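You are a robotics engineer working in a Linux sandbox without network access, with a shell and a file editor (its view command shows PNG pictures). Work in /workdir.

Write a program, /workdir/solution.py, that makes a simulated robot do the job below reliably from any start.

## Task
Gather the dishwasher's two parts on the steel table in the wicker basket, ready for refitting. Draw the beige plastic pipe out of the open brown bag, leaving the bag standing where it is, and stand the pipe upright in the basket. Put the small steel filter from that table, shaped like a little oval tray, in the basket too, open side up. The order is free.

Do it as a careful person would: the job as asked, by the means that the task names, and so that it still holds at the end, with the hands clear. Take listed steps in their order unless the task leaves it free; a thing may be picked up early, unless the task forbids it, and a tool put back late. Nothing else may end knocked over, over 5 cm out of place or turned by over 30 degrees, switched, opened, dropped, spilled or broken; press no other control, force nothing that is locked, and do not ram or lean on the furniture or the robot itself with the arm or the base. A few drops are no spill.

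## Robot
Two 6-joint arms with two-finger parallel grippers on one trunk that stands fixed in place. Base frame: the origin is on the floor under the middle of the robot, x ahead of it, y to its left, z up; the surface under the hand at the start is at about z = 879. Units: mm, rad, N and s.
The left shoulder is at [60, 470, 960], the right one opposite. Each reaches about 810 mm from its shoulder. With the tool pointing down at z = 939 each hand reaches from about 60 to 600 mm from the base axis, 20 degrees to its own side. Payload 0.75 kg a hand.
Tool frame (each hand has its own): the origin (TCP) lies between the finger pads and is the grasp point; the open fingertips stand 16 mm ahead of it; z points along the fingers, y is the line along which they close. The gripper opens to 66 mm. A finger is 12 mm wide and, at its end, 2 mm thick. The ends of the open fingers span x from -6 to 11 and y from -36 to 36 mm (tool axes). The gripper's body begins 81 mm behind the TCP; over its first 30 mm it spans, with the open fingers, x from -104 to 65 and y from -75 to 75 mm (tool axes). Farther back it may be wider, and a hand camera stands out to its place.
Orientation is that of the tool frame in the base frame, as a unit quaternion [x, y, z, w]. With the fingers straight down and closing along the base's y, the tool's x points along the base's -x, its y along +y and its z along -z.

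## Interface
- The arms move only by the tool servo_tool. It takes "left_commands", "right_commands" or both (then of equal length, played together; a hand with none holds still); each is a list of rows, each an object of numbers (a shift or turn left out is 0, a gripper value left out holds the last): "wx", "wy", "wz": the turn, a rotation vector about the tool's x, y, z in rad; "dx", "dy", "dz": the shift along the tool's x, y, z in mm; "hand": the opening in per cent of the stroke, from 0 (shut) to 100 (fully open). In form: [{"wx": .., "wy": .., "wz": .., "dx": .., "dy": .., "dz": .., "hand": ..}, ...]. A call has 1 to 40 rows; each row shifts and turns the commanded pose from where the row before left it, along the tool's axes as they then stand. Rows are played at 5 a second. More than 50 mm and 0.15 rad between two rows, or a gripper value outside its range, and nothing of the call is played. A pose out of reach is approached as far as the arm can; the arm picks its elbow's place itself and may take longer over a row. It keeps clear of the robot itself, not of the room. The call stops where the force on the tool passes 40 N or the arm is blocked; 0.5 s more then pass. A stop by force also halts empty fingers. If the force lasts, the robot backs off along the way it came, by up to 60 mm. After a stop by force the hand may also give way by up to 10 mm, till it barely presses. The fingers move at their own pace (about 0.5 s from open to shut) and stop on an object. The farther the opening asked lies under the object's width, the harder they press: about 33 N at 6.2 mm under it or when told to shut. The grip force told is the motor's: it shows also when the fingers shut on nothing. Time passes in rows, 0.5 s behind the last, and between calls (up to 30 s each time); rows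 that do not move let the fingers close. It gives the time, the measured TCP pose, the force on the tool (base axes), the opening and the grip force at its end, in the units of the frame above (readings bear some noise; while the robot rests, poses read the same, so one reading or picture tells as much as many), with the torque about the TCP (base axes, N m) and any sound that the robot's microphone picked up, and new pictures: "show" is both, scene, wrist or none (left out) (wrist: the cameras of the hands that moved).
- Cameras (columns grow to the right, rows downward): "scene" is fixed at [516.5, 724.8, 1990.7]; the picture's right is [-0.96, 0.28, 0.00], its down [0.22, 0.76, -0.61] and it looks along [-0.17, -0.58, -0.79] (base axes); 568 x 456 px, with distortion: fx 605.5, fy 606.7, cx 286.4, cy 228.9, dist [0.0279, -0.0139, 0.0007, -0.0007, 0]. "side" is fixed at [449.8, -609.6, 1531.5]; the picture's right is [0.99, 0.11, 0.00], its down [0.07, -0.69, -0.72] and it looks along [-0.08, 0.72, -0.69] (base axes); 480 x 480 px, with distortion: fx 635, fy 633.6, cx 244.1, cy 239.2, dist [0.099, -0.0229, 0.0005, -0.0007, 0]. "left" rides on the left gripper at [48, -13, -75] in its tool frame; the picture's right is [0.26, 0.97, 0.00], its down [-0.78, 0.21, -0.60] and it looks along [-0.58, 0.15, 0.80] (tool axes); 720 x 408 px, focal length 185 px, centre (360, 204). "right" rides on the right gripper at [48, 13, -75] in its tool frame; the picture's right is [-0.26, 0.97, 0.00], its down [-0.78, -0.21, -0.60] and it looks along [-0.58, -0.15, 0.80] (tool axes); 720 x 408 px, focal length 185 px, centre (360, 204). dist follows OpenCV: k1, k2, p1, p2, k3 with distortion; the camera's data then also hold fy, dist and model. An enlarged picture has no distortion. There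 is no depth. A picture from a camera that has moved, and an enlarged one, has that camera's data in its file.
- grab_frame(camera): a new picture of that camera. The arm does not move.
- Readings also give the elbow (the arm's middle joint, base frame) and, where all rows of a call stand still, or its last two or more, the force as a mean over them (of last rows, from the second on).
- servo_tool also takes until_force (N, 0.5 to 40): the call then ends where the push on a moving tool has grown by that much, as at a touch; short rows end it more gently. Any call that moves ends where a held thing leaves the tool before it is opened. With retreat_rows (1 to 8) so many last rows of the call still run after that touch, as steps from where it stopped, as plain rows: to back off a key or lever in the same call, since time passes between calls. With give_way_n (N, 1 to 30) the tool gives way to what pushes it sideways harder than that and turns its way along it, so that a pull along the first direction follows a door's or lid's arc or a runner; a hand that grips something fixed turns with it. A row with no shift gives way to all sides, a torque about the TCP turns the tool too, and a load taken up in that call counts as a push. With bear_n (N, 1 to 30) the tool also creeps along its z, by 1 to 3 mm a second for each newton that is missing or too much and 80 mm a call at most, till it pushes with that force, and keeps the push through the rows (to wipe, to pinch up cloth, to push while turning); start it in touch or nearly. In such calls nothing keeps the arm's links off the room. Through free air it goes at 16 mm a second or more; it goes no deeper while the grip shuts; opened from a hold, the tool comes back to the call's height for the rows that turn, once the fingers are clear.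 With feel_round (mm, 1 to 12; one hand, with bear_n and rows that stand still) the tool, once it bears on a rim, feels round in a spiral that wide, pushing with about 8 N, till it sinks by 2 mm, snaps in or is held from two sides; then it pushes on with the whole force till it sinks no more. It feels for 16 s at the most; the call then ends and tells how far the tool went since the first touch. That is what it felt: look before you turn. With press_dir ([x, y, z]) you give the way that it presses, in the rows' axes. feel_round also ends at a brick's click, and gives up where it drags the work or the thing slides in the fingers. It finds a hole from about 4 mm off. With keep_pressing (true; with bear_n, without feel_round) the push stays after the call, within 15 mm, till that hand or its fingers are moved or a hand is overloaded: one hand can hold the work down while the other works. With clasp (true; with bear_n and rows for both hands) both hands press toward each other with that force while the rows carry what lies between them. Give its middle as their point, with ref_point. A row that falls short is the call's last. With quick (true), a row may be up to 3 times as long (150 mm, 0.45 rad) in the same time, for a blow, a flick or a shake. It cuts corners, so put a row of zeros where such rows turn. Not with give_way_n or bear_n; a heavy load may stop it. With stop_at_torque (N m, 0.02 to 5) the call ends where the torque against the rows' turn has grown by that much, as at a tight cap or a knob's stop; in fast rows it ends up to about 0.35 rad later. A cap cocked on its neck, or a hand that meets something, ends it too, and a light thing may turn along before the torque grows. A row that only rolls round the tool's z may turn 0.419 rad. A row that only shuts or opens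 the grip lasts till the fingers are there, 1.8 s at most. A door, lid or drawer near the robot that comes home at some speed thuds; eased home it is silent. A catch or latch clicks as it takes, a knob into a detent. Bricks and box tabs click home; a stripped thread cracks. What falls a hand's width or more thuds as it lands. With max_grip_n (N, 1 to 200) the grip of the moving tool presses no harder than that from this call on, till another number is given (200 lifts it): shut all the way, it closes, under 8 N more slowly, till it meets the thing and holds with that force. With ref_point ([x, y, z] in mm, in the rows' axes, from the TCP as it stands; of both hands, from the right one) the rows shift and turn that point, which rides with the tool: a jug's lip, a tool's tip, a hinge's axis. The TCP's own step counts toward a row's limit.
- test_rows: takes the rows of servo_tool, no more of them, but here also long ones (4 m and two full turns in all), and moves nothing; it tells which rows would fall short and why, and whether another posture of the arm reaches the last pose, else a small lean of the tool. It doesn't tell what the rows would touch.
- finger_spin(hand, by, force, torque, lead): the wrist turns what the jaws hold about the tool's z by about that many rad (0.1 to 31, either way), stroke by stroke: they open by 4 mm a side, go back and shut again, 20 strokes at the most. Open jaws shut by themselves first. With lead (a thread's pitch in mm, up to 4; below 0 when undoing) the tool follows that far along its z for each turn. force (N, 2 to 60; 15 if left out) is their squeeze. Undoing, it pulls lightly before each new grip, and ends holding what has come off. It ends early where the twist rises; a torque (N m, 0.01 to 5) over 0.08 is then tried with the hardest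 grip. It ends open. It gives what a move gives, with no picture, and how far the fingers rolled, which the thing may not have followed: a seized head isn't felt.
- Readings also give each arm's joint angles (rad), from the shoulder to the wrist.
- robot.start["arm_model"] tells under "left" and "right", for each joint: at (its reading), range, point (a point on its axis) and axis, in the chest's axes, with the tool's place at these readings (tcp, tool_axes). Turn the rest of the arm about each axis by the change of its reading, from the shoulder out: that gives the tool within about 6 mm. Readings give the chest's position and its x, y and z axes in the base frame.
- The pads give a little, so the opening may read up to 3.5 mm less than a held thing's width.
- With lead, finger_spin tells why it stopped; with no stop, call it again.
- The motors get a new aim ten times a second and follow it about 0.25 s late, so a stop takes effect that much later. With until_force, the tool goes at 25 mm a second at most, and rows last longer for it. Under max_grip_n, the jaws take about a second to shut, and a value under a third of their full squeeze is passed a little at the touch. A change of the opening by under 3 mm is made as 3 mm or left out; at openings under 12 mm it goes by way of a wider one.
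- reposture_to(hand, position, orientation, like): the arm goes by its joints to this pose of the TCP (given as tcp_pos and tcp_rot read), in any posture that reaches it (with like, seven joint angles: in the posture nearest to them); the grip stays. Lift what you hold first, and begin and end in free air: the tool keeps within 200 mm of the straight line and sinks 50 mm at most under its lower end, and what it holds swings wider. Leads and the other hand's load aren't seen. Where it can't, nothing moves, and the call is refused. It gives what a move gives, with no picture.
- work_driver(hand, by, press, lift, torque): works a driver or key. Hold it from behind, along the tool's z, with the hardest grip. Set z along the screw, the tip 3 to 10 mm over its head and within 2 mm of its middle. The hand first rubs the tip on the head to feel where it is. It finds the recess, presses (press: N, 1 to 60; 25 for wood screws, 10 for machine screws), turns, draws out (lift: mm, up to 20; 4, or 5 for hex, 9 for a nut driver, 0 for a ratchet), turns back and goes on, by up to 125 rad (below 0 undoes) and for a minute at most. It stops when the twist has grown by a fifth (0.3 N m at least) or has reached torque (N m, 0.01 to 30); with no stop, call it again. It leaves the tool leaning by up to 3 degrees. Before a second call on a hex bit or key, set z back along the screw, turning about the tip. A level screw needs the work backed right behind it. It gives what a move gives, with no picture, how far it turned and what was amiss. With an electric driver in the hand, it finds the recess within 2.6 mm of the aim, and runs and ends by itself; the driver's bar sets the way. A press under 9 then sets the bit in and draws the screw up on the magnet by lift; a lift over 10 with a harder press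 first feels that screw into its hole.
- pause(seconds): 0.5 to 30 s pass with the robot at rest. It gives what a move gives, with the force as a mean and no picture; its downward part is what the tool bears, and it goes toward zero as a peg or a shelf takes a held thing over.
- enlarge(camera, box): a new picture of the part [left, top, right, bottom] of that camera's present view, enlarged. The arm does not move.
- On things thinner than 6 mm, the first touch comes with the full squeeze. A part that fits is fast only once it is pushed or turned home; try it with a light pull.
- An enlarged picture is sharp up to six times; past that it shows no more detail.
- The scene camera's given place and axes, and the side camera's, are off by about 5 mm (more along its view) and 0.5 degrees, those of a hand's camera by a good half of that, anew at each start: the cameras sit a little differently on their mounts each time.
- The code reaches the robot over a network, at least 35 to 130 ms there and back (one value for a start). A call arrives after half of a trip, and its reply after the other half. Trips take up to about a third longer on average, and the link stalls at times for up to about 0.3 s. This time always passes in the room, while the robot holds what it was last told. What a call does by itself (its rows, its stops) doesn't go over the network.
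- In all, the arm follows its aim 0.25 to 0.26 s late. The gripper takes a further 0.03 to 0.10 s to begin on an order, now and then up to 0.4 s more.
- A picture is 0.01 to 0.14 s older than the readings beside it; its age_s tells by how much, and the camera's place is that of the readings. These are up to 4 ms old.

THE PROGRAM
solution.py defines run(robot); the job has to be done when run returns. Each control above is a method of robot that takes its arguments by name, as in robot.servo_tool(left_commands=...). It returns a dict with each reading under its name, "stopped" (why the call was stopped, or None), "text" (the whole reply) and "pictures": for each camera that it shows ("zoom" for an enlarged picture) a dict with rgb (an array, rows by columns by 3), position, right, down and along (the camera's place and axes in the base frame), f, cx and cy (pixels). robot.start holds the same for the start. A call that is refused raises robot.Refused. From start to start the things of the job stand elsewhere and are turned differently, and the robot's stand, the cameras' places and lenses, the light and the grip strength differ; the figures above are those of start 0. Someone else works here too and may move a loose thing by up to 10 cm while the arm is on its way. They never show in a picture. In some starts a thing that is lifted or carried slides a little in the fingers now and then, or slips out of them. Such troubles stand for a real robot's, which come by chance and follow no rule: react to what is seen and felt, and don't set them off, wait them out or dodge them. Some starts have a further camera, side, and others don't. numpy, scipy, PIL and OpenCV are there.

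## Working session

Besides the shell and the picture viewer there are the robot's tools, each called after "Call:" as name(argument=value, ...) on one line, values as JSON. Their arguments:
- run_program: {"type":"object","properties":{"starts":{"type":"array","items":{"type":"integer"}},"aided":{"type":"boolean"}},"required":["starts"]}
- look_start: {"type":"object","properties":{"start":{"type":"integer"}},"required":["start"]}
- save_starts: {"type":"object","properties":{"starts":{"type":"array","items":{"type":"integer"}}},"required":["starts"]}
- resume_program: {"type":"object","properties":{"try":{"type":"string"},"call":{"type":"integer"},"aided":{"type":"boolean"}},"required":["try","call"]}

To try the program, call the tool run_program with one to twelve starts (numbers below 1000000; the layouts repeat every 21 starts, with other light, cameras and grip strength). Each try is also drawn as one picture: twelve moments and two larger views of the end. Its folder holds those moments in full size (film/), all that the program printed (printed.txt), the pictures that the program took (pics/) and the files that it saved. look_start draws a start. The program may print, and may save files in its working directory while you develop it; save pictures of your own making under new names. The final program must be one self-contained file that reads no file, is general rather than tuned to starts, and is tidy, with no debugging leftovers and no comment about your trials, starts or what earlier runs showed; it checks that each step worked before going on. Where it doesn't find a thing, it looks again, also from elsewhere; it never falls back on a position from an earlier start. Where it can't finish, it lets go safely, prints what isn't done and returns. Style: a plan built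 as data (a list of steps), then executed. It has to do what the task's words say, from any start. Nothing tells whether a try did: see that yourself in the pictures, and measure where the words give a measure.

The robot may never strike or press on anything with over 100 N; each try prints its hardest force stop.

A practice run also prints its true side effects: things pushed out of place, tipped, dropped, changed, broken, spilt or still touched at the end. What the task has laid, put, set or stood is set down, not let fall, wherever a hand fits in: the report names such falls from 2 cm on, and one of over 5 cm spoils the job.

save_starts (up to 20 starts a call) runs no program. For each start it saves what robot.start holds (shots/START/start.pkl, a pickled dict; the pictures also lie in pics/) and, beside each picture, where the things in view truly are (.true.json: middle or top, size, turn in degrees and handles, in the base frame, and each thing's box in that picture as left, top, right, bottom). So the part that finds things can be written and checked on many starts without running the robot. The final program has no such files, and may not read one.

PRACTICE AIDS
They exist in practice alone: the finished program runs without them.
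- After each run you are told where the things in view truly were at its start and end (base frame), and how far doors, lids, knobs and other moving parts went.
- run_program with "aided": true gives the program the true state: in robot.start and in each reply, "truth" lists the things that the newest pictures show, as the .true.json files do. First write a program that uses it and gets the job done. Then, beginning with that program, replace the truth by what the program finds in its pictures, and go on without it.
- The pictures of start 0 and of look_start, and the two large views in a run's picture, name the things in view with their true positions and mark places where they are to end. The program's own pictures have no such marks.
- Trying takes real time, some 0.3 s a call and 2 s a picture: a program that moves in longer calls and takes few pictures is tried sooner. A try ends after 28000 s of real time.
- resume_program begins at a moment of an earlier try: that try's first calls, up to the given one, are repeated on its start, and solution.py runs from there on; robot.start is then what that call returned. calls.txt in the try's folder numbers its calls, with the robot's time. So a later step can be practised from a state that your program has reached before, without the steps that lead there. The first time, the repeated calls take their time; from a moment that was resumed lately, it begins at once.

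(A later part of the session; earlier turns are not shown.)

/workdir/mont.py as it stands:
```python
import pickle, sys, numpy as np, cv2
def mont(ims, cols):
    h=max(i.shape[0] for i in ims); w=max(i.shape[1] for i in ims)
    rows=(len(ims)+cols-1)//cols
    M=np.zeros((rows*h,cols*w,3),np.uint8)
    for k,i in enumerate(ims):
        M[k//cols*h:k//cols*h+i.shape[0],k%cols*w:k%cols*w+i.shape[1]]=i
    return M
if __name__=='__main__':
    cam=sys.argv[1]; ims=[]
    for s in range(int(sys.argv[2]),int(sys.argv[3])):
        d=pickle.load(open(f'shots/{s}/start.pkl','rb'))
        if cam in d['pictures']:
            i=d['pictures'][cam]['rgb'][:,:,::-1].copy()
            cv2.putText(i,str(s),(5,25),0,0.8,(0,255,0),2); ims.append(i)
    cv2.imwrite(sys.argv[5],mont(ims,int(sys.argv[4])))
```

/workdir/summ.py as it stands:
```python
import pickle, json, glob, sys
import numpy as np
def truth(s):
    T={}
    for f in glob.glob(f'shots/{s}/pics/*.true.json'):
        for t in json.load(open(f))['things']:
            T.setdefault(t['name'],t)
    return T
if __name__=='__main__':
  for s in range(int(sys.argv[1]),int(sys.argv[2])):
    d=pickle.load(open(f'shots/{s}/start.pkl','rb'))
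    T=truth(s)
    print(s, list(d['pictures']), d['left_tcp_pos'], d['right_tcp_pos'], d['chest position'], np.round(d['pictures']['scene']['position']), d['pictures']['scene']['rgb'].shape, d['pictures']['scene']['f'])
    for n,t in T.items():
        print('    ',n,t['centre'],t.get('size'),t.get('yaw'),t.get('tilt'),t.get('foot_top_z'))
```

View /workdir/view/a.png

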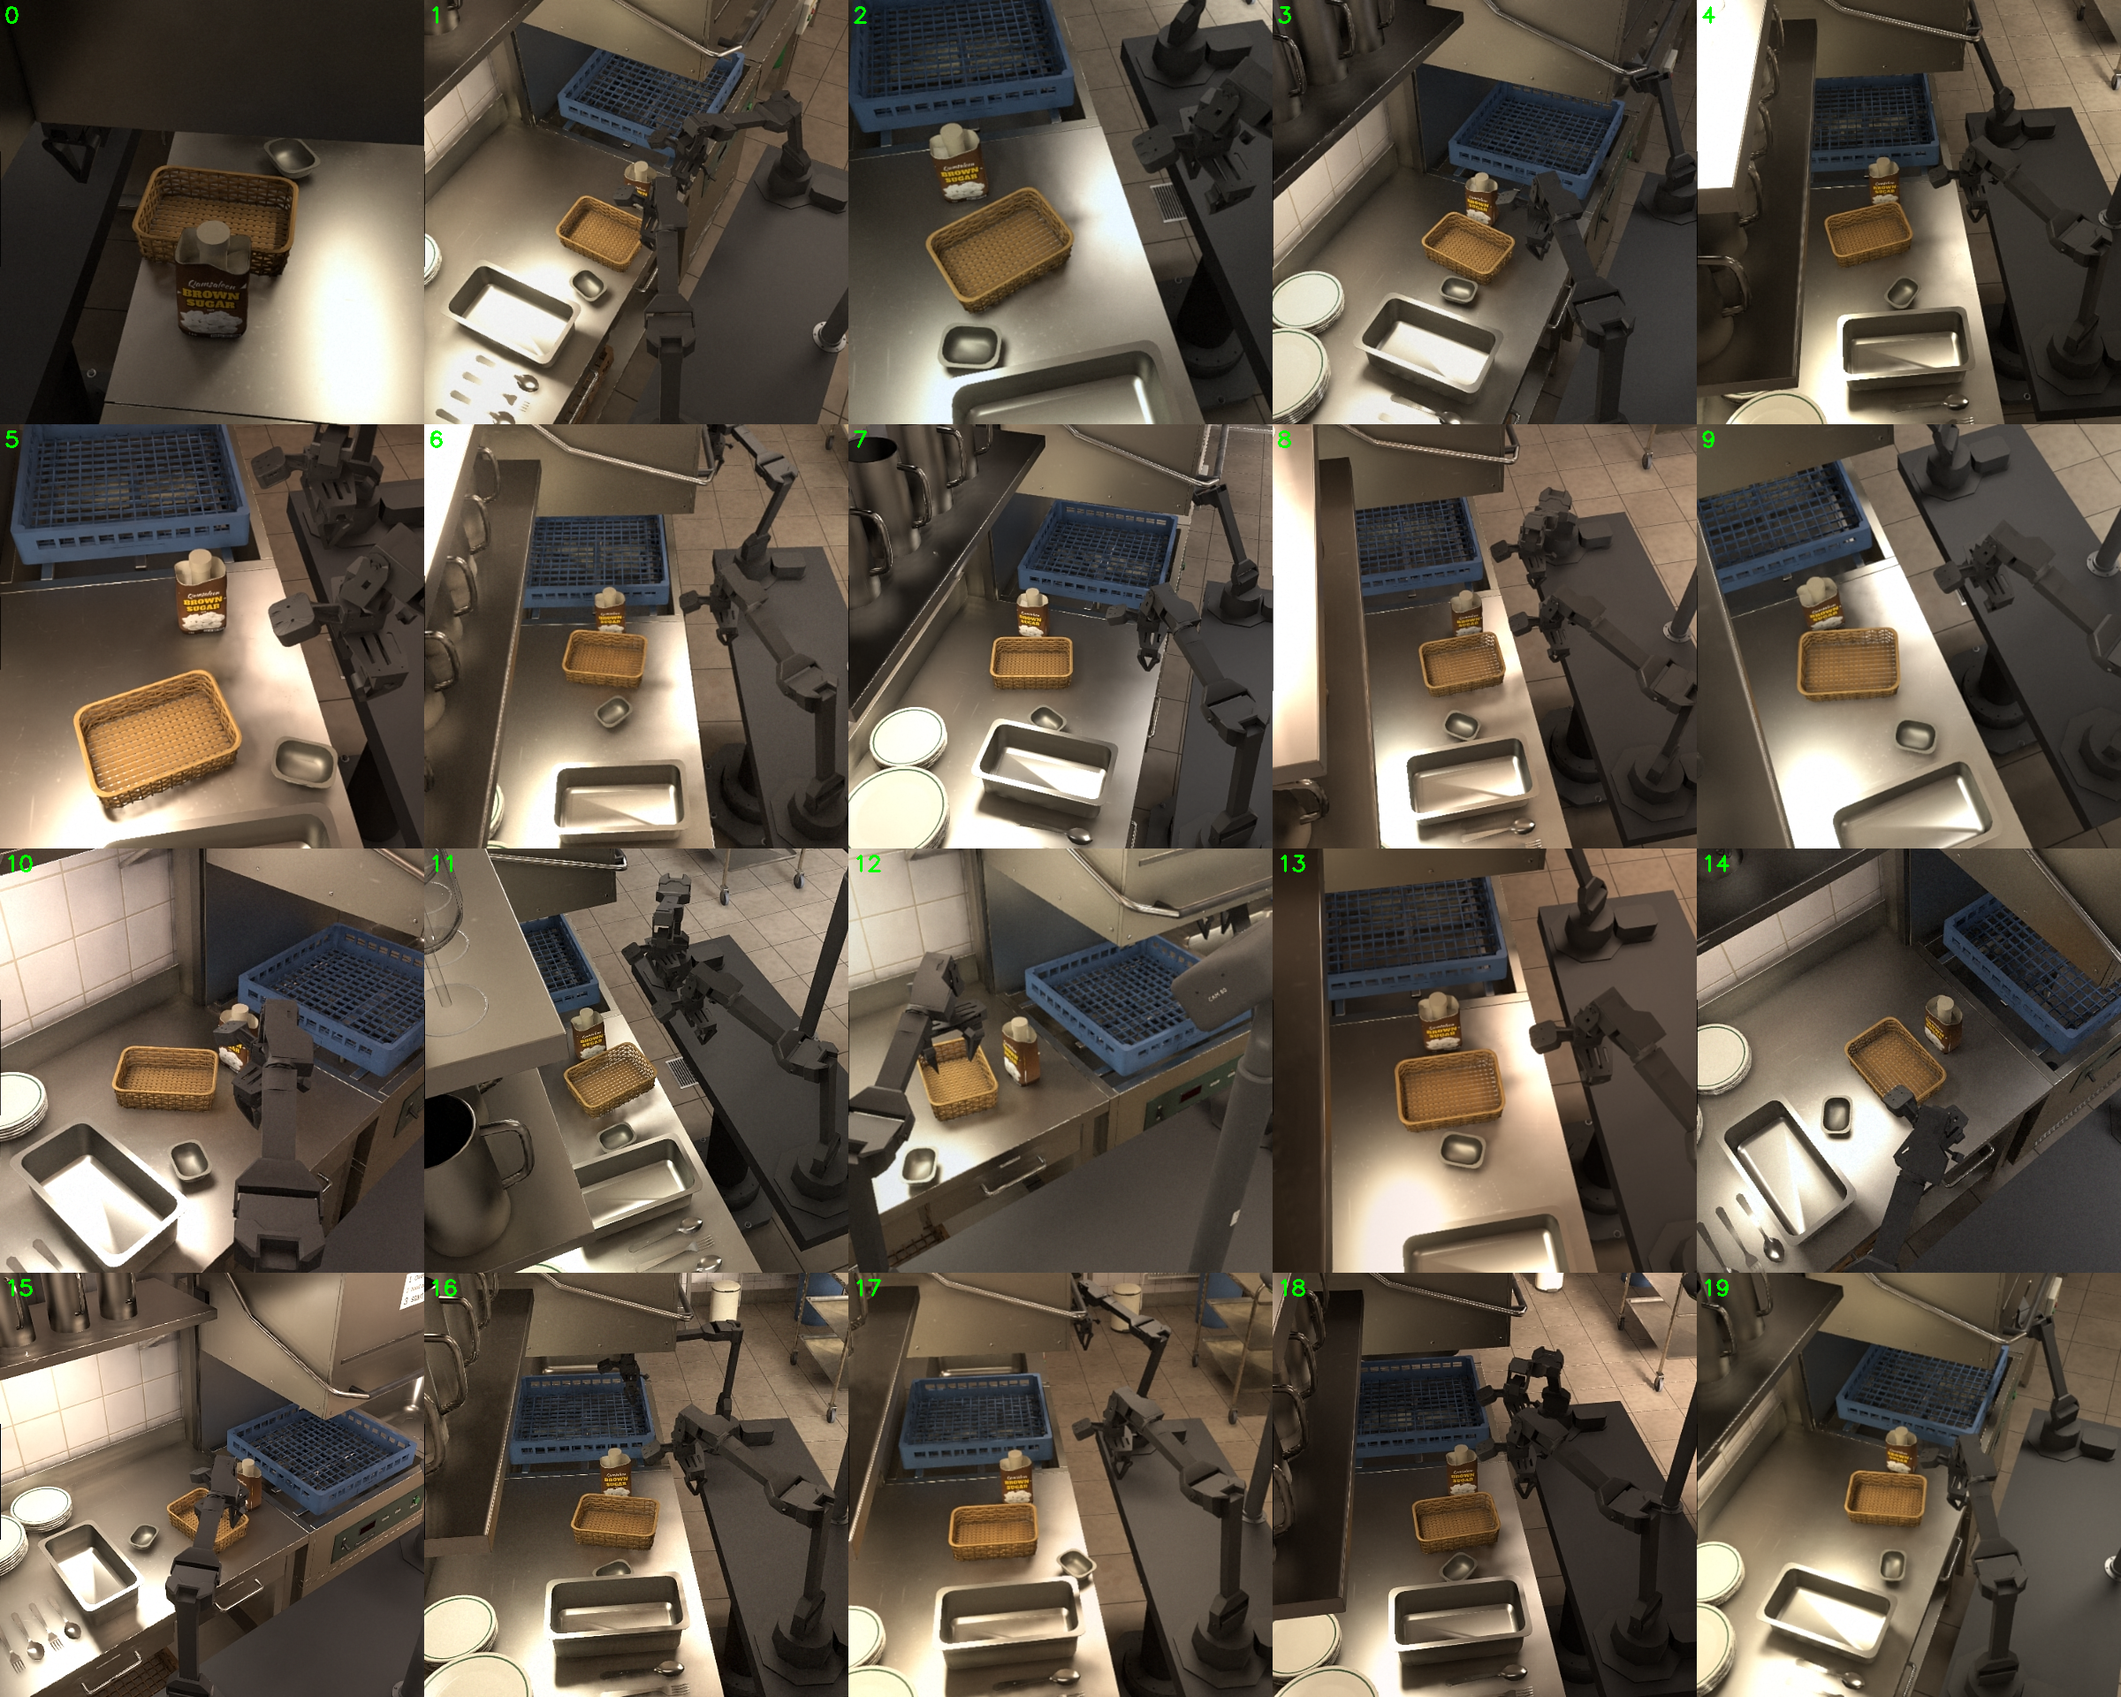

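View /workdir/view/b.png

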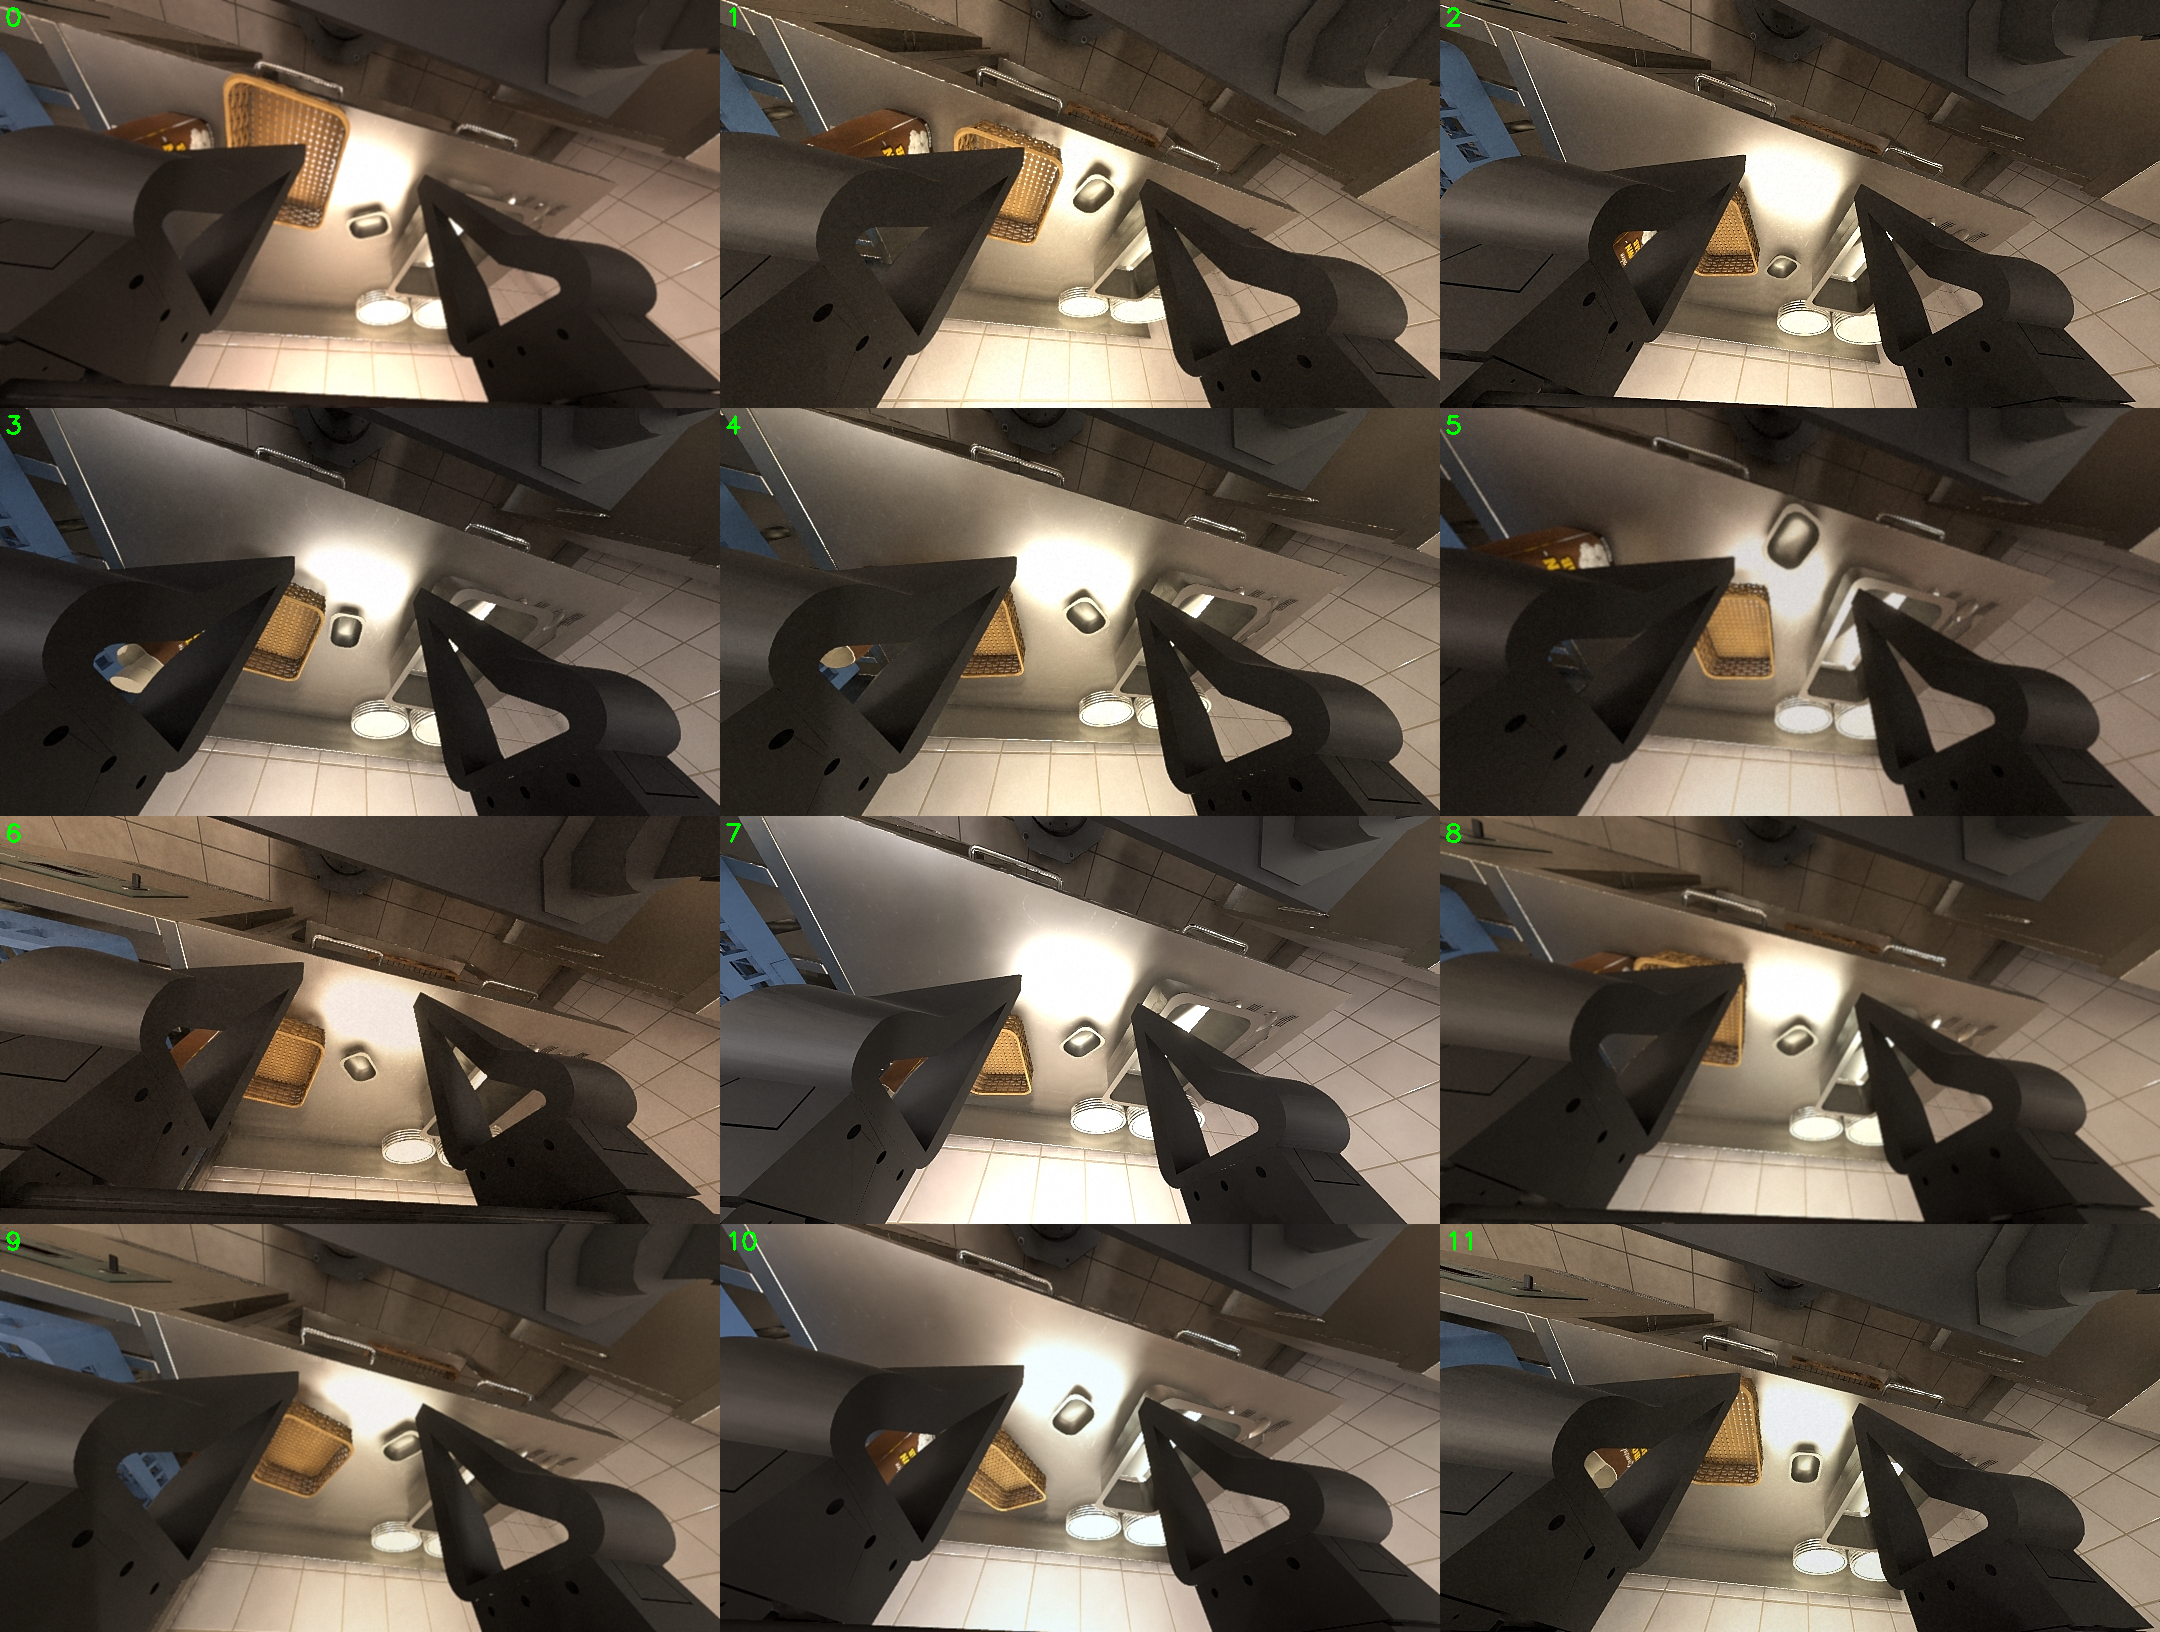

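```bash
cd /workdir; cat > chk.py <<'E'
import pickle, numpy as np
from scipy.spatial.transform import Rotation as Ro
from summ import truth
np.set_printoptions(precision=2,suppress=True,linewidth=200)
for s in range(40):
    d=pickle.load(open(f'shots/{s}/start.pkl','rb'))
    out=[]
    for h in ('left','right'):
        R=Ro.from_quat(d[h+'_tcp_rot']).as_matrix(); p=np.array(d[h+'_tcp_pos']); c=d['pictures'][h]
        out.append((R.T@(c['position']-p), R.T@c['along'], c['f'], c['rgb'].shape[:2]))
    T=truth(s)
    P=np.array(T['dishwasher overflow pipe']['centre'][:2]);B=np.array(T['bread basket']['centre'][:2]);F=np.array(T['dishwasher filter']['centre'][:2])
    L=np.array([60,470]);Rr=np.array([60,-470])
    print(s,np.round(out[0][0]),out[0][1],out[0][2],np.round(out[1][0]),'q',np.array(d['right_joint angles']),'| pipeR %d basR %d basL %d filL %d'%tuple(np.linalg.norm(v) for v in (P-Rr,B-Rr,B-L,F-L)), d['arm_model']['right']['point'][1])
E
python3 chk.py
```

```text
0 [ 49. -12. -74.] [-0.58  0.15  0.8 ] 184.7 [ 49.  13. -74.] q [1.04 0.22 0.   1.   0.   1.93 1.04] | pipeR 467 basR 588 basL 561 filL 522 [60.0, -470.0, 0.0]
1 [ 49. -13. -74.] [-0.58  0.15  0.8 ] 184.7 [ 49.  13. -74.] q [ 1.05  0.35  0.    0.82 -0.    1.99  1.05] | pipeR 497 basR 648 basL 609 filL 467 [60.0, -470.0, 0.0]
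2 [ 47. -13. -73.] [-0.58  0.15  0.8 ] 184.7 [ 47.  13. -74.] q [-0.92 -0.25  0.    1.61 -0.    1.82 -0.92] | pipeR 701 basR 770 basL 665 filL 650 [60.0, -470.0, 0.0]
3 [ 48. -13. -73.] [-0.58  0.15  0.8 ] 184.7 [ 48.  13. -74.] q [-0.65  0.6   0.    0.47 -0.    2.12 -0.65] | pipeR 650 basR 733 basL 653 filL 539 [60.0, -470.0, 0.0]
4 [ 48. -14. -73.] [-0.58  0.15  0.8 ] 184.7 [ 48.  13. -74.] q [-0.61  0.59  0.    0.42  0.    2.15 -0.61] | pipeR 587 basR 741 basL 659 filL 472 [60.0, -470.0, 0.0]
5 [ 49. -13. -73.] [-0.58  0.15  0.8 ] 184.7 [ 49.  12. -73.] q [1.05 0.35 0.   0.81 0.   1.99 1.05] | pipeR 512 basR 769 basL 616 filL 397 [60.0, -470.0, 0.0]
6 [ 48. -14. -74.] [-0.58  0.15  0.8 ] 184.7 [ 48.  12. -74.] q [-1.03 -0.26  0.    1.61 -0.    1.81 -1.04] | pipeR 602 basR 701 basL 707 filL 579 [60.0, -470.0, 0.0]
7 [ 49. -13. -73.] [-0.58  0.16  0.8 ] 184.7 [ 49.  13. -74.] q [-0.64  0.62  0.    0.42  0.    2.15 -0.64] | pipeR 735 basR 791 basL 721 filL 535 [60.0, -470.0, 0.0]
8 [ 48. -13. -74.] [-0.58  0.15  0.8 ] 184.7 [ 48.  13. -74.] q [1.07 0.63 0.   0.33 0.   2.19 1.07] | pipeR 550 basR 681 basL 616 filL 532 [60.0, -470.0, 0.0]
9 [ 49. -13. -73.] [-0.58  0.15  0.8 ] 184.7 [ 49.  13. -74.] q [-0.59  0.59  0.    0.41 -0.    2.1  -0.59] | pipeR 637 basR 731 basL 636 filL 450 [60.0, -470.0, 0.0]
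10 [ 49. -14. -73.] [-0.58  0.15  0.8 ] 184.7 [ 48.  12. -74.] q [-0.62  0.64  0.    0.39 -0.    2.17 -0.62] | pipeR 671 basR 834 basL 728 filL 469 [60.0, -470.0, 0.0]
11 [ 48. -14. -73.] [-0.58  0.15  0.8 ] 184.7 [ 47.  12. -74.] q [ 1.04  0.27  0.    0.94 -0.    1.94  1.04] | pipeR 530 basR 623 basL 620 filL 535 [60.0, -470.0, 0.0]
12 [ 49. -13. -73.] [-0.58  0.15  0.8 ] 184.7 [ 49.  13. -74.] q [-0.5   0.6   0.    0.49  0.    2.11 -0.5 ] | pipeR 595 basR 752 basL 599 filL 317 [60.0, -470.0, 0.0]
13 [ 49. -13. -74.] [-0.58  0.15  0.8 ] 184.7 [ 49.  12. -74.] q [-0.72  0.57  0.    0.46  0.    2.12 -0.72] | pipeR 563 basR 669 basL 646 filL 547 [60.0, -470.0, 0.0]
14 [ 49. -13. -74.] [-0.58  0.15  0.8 ] 184.7 [ 49.  13. -74.] q [-0.81  0.62  0.    0.36 -0.    2.18 -0.81] | pipeR 572 basR 663 basL 717 filL 587 [60.0, -470.0, 0.0]
15 [ 49. -12. -74.] [-0.58  0.15  0.8 ] 184.7 [ 49.  13. -74.] q [-0.93 -0.26  0.    1.62 -0.    1.82 -0.93] | pipeR 618 basR 723 basL 639 filL 595 [60.0, -470.0, 0.0]
16 [ 48. -13. -73.] [-0.58  0.15  0.8 ] 184.7 [ 48.  13. -74.] q [ 0.   -0.07  0.    1.73  0.    1.49 -0.  ] | pipeR 554 basR 671 basL 591 filL 489 [60.0, -470.0, 0.0]
17 [ 47. -13. -74.] [-0.58  0.15  0.8 ] 184.7 [ 48.  13. -74.] q [-0.92 -0.28  0.    1.6   0.    1.83 -0.92] | pipeR 580 basR 751 basL 653 filL 398 [60.0, -470.0, 0.0]
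18 [ 49. -12. -73.] [-0.58  0.16  0.8 ] 184.7 [ 49.  13. -74.] q [1.06 0.5  0.   0.56 0.   2.09 1.06] | pipeR 531 basR 676 basL 581 filL 487 [60.0, -470.0, 0.0]
19 [ 49. -12. -73.] [-0.58  0.15  0.8 ] 184.7 [ 49.  13. -74.] q [-0.63  0.57  0.    0.46 -0.    2.12 -0.63] | pipeR 580 basR 684 basL 617 filL 407 [60.0, -470.0, 0.0]
20 [ 48. -13. -74.] [-0.58  0.15  0.8 ] 184.7 [ 48.  13. -74.] q [-0.93 -0.25  0.    1.61  0.    1.82 -0.93] | pipeR 581 basR 694 basL 638 filL 413 [60.0, -470.0, 0.0]
21 [ 48. -14. -73.] [-0.58  0.15  0.8 ] 184.7 [ 48.  12. -74.] q [ 1.06  0.46  0.    0.64 -0.    2.06  1.06] | pipeR 467 basR 588 basL 561 filL 522 [60.0, -470.0, 0.0]
22 [ 48. -14. -74.] [-0.58  0.16  0.8 ] 184.7 [ 48.  12. -74.] q [1.04 0.22 0.   1.   0.   1.93 1.04] | pipeR 497 basR 648 basL 609 filL 467 [60.0, -470.0, 0.0]
23 [ 48. -14. -74.] [-0.58  0.15  0.8 ] 184.7 [ 48.  12. -74.] q [-0.92 -0.26  0.    1.61 -0.    1.82 -0.92] | pipeR 701 basR 770 basL 665 filL 650 [60.0, -470.0, 0.0]
24 [ 48. -13. -74.] [-0.58  0.15  0.8 ] 184.7 [ 48.  12. -74.] q [-0.65  0.56  0.    0.5   0.    2.1  -0.65] | pipeR 650 basR 733 basL 653 filL 539 [60.0, -470.0, 0.0]
25 [ 48. -13. -73.] [-0.58  0.15  0.8 ] 184.7 [ 48.  13. -74.] q [-0.61  0.61  0.    0.42  0.    2.15 -0.61] | pipeR 587 basR 741 basL 659 filL 472 [60.0, -470.0, 0.0]
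26 [ 49. -12. -74.] [-0.58  0.16  0.8 ] 184.7 [ 49.  13. -74.] q [1.05 0.34 0.   0.83 0.   1.98 1.05] | pipeR 512 basR 769 basL 616 filL 397 [60.0, -470.0, 0.0]
27 [ 49. -13. -73.] [-0.58  0.15  0.8 ] 184.7 [ 49.  13. -74.] q [-1.03 -0.28  0.    1.61  0.    1.82 -1.03] | pipeR 602 basR 701 basL 707 filL 579 [60.0, -470.0, 0.0]
28 [ 49. -12. -74.] [-0.58  0.15  0.8 ] 184.7 [ 49.  13. -74.] q [ 1.04  0.27  0.    0.94 -0.    1.94  1.04] | pipeR 735 basR 791 basL 721 filL 535 [60.0, -470.0, 0.0]
29 [ 48. -13. -74.] [-0.58  0.15  0.8 ] 184.7 [ 46.  12. -72.] q [-0.93 -0.28  0.    1.61 -0.    1.82 -0.94] | pipeR 550 basR 681 basL 616 filL 532 [60.0, -470.0, 0.0]
30 [ 48. -14. -73.] [-0.58  0.15  0.8 ] 184.7 [ 48.  12. -74.] q [-0.59  0.63  0.    0.42  0.    2.1  -0.59] | pipeR 637 basR 731 basL 636 filL 450 [60.0, -470.0, 0.0]
31 [ 49. -12. -73.] [-0.58  0.15  0.8 ] 184.7 [ 49.  13. -74.] q [ 0.   -0.07  0.    1.73  0.    1.49 -0.  ] | pipeR 671 basR 834 basL 728 filL 469 [60.0, -470.0, 0.0]
32 [ 48. -13. -73.] [-0.58  0.15  0.8 ] 184.7 [ 48.  12. -74.] q [-1.02 -0.26  0.    1.6  -0.    1.83 -1.03] | pipeR 530 basR 623 basL 620 filL 535 [60.0, -470.0, 0.0]
33 [ 49. -13. -74.] [-0.58  0.15  0.8 ] 184.7 [ 48.  12. -74.] q [ 0.   -0.07  0.    1.73 -0.    1.49  0.  ] | pipeR 595 basR 752 basL 599 filL 317 [60.0, -470.0, 0.0]
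34 [ 49. -13. -73.] [-0.58  0.15  0.8 ] 184.7 [ 49.  12. -74.] q [-0.72  0.63  0.    0.35  0.    2.18 -0.72] | pipeR 563 basR 669 basL 646 filL 547 [60.0, -470.0, 0.0]
35 [ 47. -13. -73.] [-0.58  0.15  0.8 ] 184.7 [ 48.  12. -74.] q [-0.81  0.57  0.    0.45  0.    2.13 -0.81] | pipeR 572 basR 663 basL 717 filL 587 [60.0, -470.0, 0.0]
36 [ 47. -12. -73.] [-0.58  0.15  0.8 ] 184.7 [ 48.  13. -74.] q [-0.94 -0.26  0.    1.62 -0.    1.81 -0.94] | pipeR 618 basR 723 basL 639 filL 595 [60.0, -470.0, 0.0]
37 [ 48. -14. -74.] [-0.58  0.15  0.8 ] 184.7 [ 48.  13. -74.] q [ 0.   -0.07  0.    1.73  0.    1.49 -0.  ] | pipeR 554 basR 671 basL 591 filL 489 [60.0, -470.0, 0.0]
38 [ 48. -12. -74.] [-0.58  0.15  0.8 ] 184.7 [ 48.  13. -74.] q [-0.   -0.07  0.    1.73 -0.    1.49  0.  ] | pipeR 580 basR 751 basL 653 filL 398 [60.0, -470.0, 0.0]
39 [ 48. -14. -73.] [-0.58  0.15  0.8 ] 184.7 [ 48.  12. -74.] q [-0.61  0.57  0.    0.47  0.    2.12 -0.61] | pipeR 531 basR 676 basL 581 filL 487 [60.0, -470.0, 0.0]
```

```bash
cd /workdir; cat > t.py <<'E'
import pickle, numpy as np, cv2
from mont import mont
ims=[]
for s,c in ((2,'scene'),(15,'side'),(1,'side'),(6,'side'),(32,'scene'),(37,'scene')):
    d=pickle.load(open(f'shots/{s}/start.pkl','rb'))
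    i=d['pictures'][c]['rgb'][:,:,::-1].copy()
    i=(255*(i/255.)**0.7).astype(np.uint8)
    i=cv2.resize(i,None,fx=1.25,fy=1.25,interpolation=cv2.INTER_CUBIC)
    ims.append(i)
cv2.imwrite('view/a.png',mont(ims,3))
E
python3 t.py
```

```text
(no output)
```

View /workdir/view/a.png

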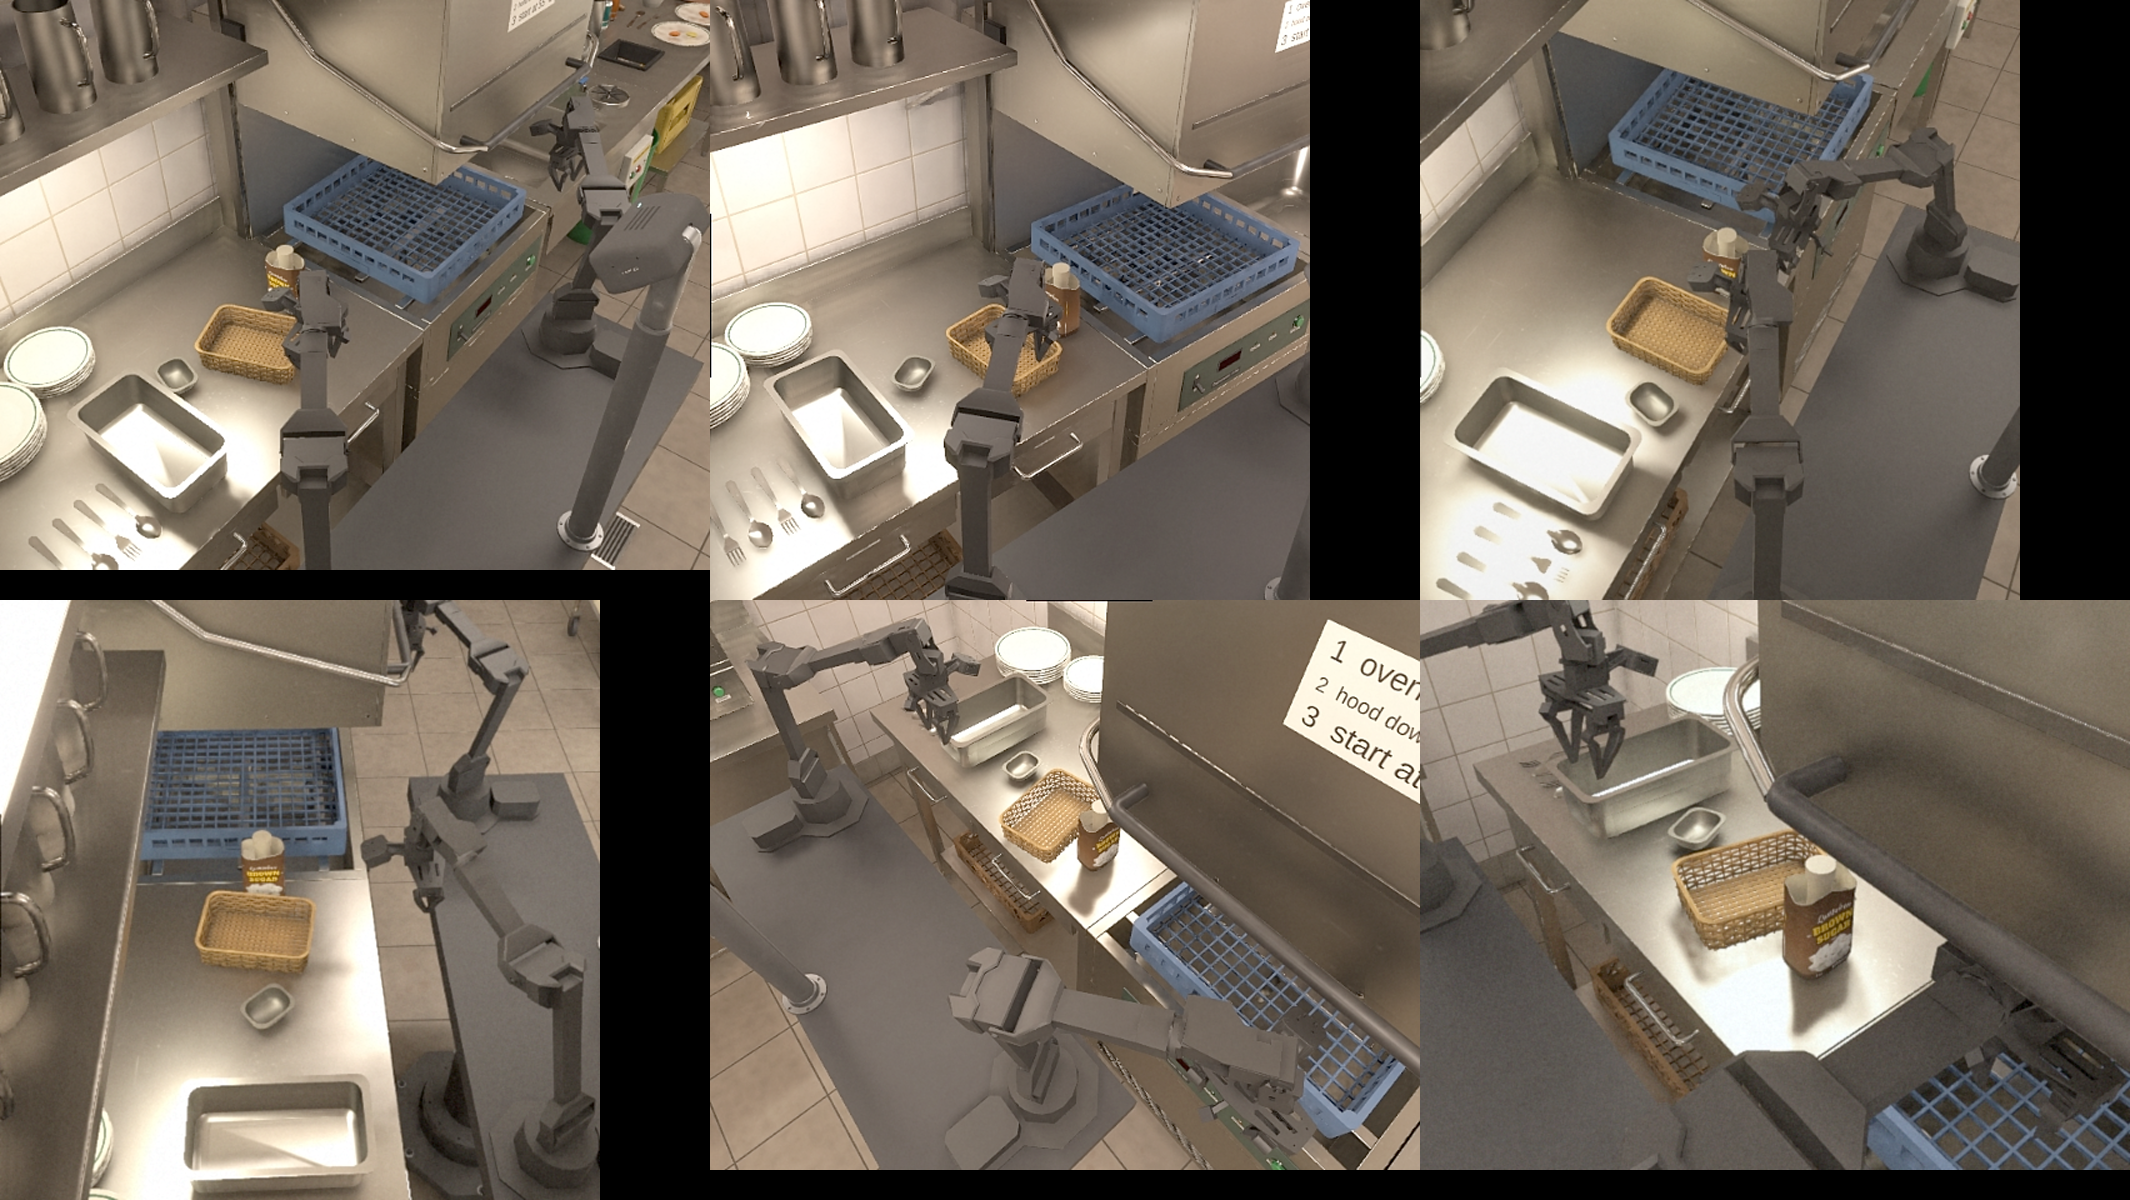

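```bash
cd /workdir; cat > t.py <<'E'
import pickle, numpy as np, cv2
off={2:(50,50),15:(50,100),1:(50,0),6:(50,100),32:(50,0),37:(0,50)}
cam={2:'scene',15:'side',1:'side',6:'side',32:'scene',37:'scene'}
def ray(s,uv):
    c=pickle.load(open(f'shots/{s}/start.pkl','rb'))['pictures'][cam[s]]
    K=np.array([[c['f'],0,c['cx']],[0,c['fy'],c['cy']],[0,0,1]])
    x=cv2.undistortPoints(np.array([[uv]],float)/1.25,K,c['dist'])[0,0]
    d=c['right']*x[0]+c['down']*x[1]+c['along']
    return c['position']-[*off[s],0],d/np.linalg.norm(d)
def tri(o):
    A=np.zeros((3,3));b=np.zeros(3);L=[]
    for s,uv in o.items():
        p,d=ray(s,uv);M=np.eye(3)-np.outer(d,d);A+=M;b+=M@p;L.append((p,M))
    x=np.linalg.solve(A,b);print(x.round(),[round(np.linalg.norm(M@(x-p))) for p,M in L])
tri({2:(437,184),15:(458,207),1:(397,115),6:(382,125)})
tri({2:(480,149),15:(515,173),1:(440,73),6:(398,83),32:(407,208),37:(358,195)})
tri({2:(266,60),15:(304,52),6:(163,52)})
tri({2:(437,143),15:(460,160),1:(397,72)})
tri({2:(312,53),15:(356,62),6:(205,35)})
tri({2:(421,325),15:(436,368),6:(364,277)})
tri({2:(425,277),15:(440,316),6:(346,230)})
tri({2:(240,95),15:(287,110)})
E
python3 t.py
```

```text
[ 285. -295. 1302.] [4, 7, 9, 8]
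[ 240. -370. 1365.] [10, 13, 8, 28, 7, 10]
[ 672. -204. 1510.] [10, 9, 2]
[ 276. -266. 1422.] [5, 3, 3]
[ 611. -287. 1498.] [5, 1, 6]
[ 299. -302.  868.] [7, 2, 5]
[ 340. -352.  971.] [13, 9, 4]
[ 885. -313. 1298.] [11, 11]
```

```bash
cd /workdir; cat > lib0.py <<'E'
import numpy as np, cv2, pickle
from scipy.spatial.transform import Rotation as Ro
np.set_printoptions(precision=2,suppress=True,linewidth=200)
SIGN={'left':-1.0,'right':1.0}
C=np.array([[0,0,1.],[0,1,0],[-1,0,0]])
def rx(a): c,s=np.cos(a),np.sin(a); return np.array([[1,0,0],[0,c,-s],[0,s,c]])
def ry(a): c,s=np.cos(a),np.sin(a); return np.array([[c,0,s],[0,1,0],[-s,0,c]])
def rz(a): c,s=np.cos(a),np.sin(a); return np.array([[c,-s,0],[s,c,0],[0,0,1]])
def sh(h): return np.array([60.,-470*SIGN[h],960.])
def fk(h,q):
    s=SIGN[h]; A=rz(s*q[0]); e=sh(h)+A@ry(q[1])@[60,0,300.]
    F=A@ry(q[1]+q[3]-np.pi/2); w=e+F@[300.,0,0]
    R=F@rx(s*q[4])@ry(q[5])@rx(s*q[6])@C
    return w+R[:,2]*200,R,e,w
def aim(yaw,pitch,roll=0): return rz(yaw)@ry(pitch)@rx(roll)@C
def proj(c,P):
    d=np.asarray(P,float)-c['position']; x=d@c['right'];y=d@c['down'];z=d@c['along'];x=x/z;y=y/z
    if 'dist' in c:
        k=c['dist'];r=x*x+y*y;g=1+k[0]*r+k[1]*r*r
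        x,y=x*g+2*k[2]*x*y+k[3]*(r+2*x*x),y*g+k[2]*(r+2*y*y)+2*k[3]*x*y
    return np.stack([c['f']*x+c['cx'],c.get('fy',c['f'])*y+c['cy']],-1)
class Bot:
    def __init__(s,robot):
        s.r=robot; s.last=robot.start; s.log=[('start',None,robot.start)]
        s.cmd={h:s.pose(h) for h in SIGN}
    def pose(s,h): return np.array(s.last[h+'_tcp_pos']),Ro.from_quat(s.last[h+'_tcp_rot']).as_matrix()
    def rec(s,name,args,r):
        s.log.append((name,args,r))
        if 'left_tcp_pos' in r: s.last=r
        return r
    def rows(s,start,ways,step=30,turn=0.12,hand=None):
        p,R=start; out=[]
        for P,Q in ways:
            P=np.array(P,float); w=Ro.from_matrix(R.T@Q).as_rotvec()
            n=max(1,int(np.ceil(max(np.linalg.norm(P-p)/step,np.linalg.norm(w)/turn))))
            d=(P-p)/n
            for i in range(n):
                l=R.T@d; row=dict(zip(('dx','dy','dz','wx','wy','wz'),map(float,[*l,*(w/n)])))
                if hand is not None: row['hand']=hand
                out.append(row); R=R@Ro.from_rotvec(w/n).as_matrix(); p=p+d
        return out
    def go(s,h,ways,step=30,turn=0.12,hand=None,frm='cmd',still=0,tag='',**kw):
        rows=s.rows(s.cmd[h] if frm=='cmd' else s.pose(h),ways,step,turn,hand)+[{'dx':0.}]*still
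        for i in range(0,len(rows),40):
            r=s.rec('servo',(h,ways,tag),s.r.servo_tool(**{h+'_commands':rows[i:i+40]},**kw))
            if r['stopped']: break
        s.cmd[h]=(np.array(ways[-1][0],float),ways[-1][1])
        s.say(h,tag); return r
    def say(s,h,tag=''):
        p,R=s.pose(h); r=s.last
        print(tag,h,'t',r['time'],'p',p,'err',p-s.cmd[h][0],'rot',np.degrees(Ro.from_matrix(R@s.cmd[h][1].T).as_rotvec()),'F',r[h+'_wrist_force'],'w',r[h+'_width'],r[h+'_grasp_force'],'q',np.array(r[h+'_joint angles']),r['stopped'])
    def grab(s,c): return s.rec('grab',c,s.r.grab_frame(camera=c))
    def zoom(s,c,box): return s.rec('zoom',c,s.r.enlarge(camera=c,box=[int(b) for b in box]))
    def zoom_at(s,c,P,rad):
        cam=s.r.start['pictures'][c]; u=proj(cam,P); k=rad*cam['f']/np.linalg.norm(np.array(P)-cam['position'])
        H,W=cam['rgb'].shape[:2]
        return s.zoom(c,[max(0,u[0]-k),max(0,u[1]-k),min(W,u[0]+k),min(H,u[1]+k)])
    def save(s): pickle.dump(s.log,open('log.pkl','wb'))
def things(r):
    t=r['truth']
    if isinstance(t,dict): t=t.get('things',t)
    return {x['name']:x for x in t}
E
cat > e1.py <<'E'
def run(robot):
    b=Bot(robot)
    try:
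        print(type(robot.start['truth']), [k for k in dir(robot) if k[0]!='_'])
        T=things(robot.start)
        F=np.array(T['dishwasher filter']['centre']);P=np.array(T['dishwasher overflow pipe']['centre']);B=np.array(T['bread basket']['centre'])
        for c in ('scene','side'):
            r=b.zoom_at(c,F,70); print(r.keys(), r['text'],{k:(v if k!='rgb' else v.shape) for k,v in r['pictures']['zoom'].items()})
            b.zoom_at(c,P,110); b.zoom_at(c,B,150)
        h='left'
        p,R=b.pose(h)
        b.go(h,[(p,R)],tag='zero'); print(b.last['text'])
        b.go(h,[(p,R)],tag='zero')
        b.go(h,[(p+[50,50,0],R)],tag='a')
        b.go(h,[(p+[50,50,0],R)],tag='zero')
        b.go(h,[(p+[50,50,0],R)],tag='zero')
        b.go(h,[(p+[50,50,-50],R)],tag='b')
        b.go(h,[(p+[50,50,-50],R)],tag='zero')
        b.go(h,[(p+[50,50,0],R)],tag='a')
        b.go(h,[(p,R)],tag='home')
        az=np.arctan2(*(F-sh(h))[1::-1])
        R=aim(az,1.3)
        b.go(h,[(F+[0,0,150],R)],tag='over',show='wrist')
        b.go(h,[(F+[0,0,70],R)],tag='over',show='both')
        b.zoom('left',[260,80,460,280])
        b.go(h,[(F+[0,0,70],R)],tag='over',hand=0,still=4,show='wrist')
        b.go(h,[(F+[0,0,70],R)],tag='over',hand=40,still=4,show='wrist')
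        b.grab('side')
        h='right'
        az=np.arctan2(*(P-sh(h))[1::-1]); u=np.array([np.cos(az),np.sin(az),0])
        R=aim(az,0.15)
        G=np.array([P[0],P[1],1040])
        b.go(h,[(G-u*100+[0,0,60],R)],tag='pre',show='both')
        b.go(h,[(G-u*70,R)],tag='pre',show='both')
        b.zoom_at('scene',G-u*70,150)
        b.zoom_at('side',G-u*70,150)
    finally:
        b.save()
E
cat lib0.py e1.py > solution.py
```

```text
(no output)
```

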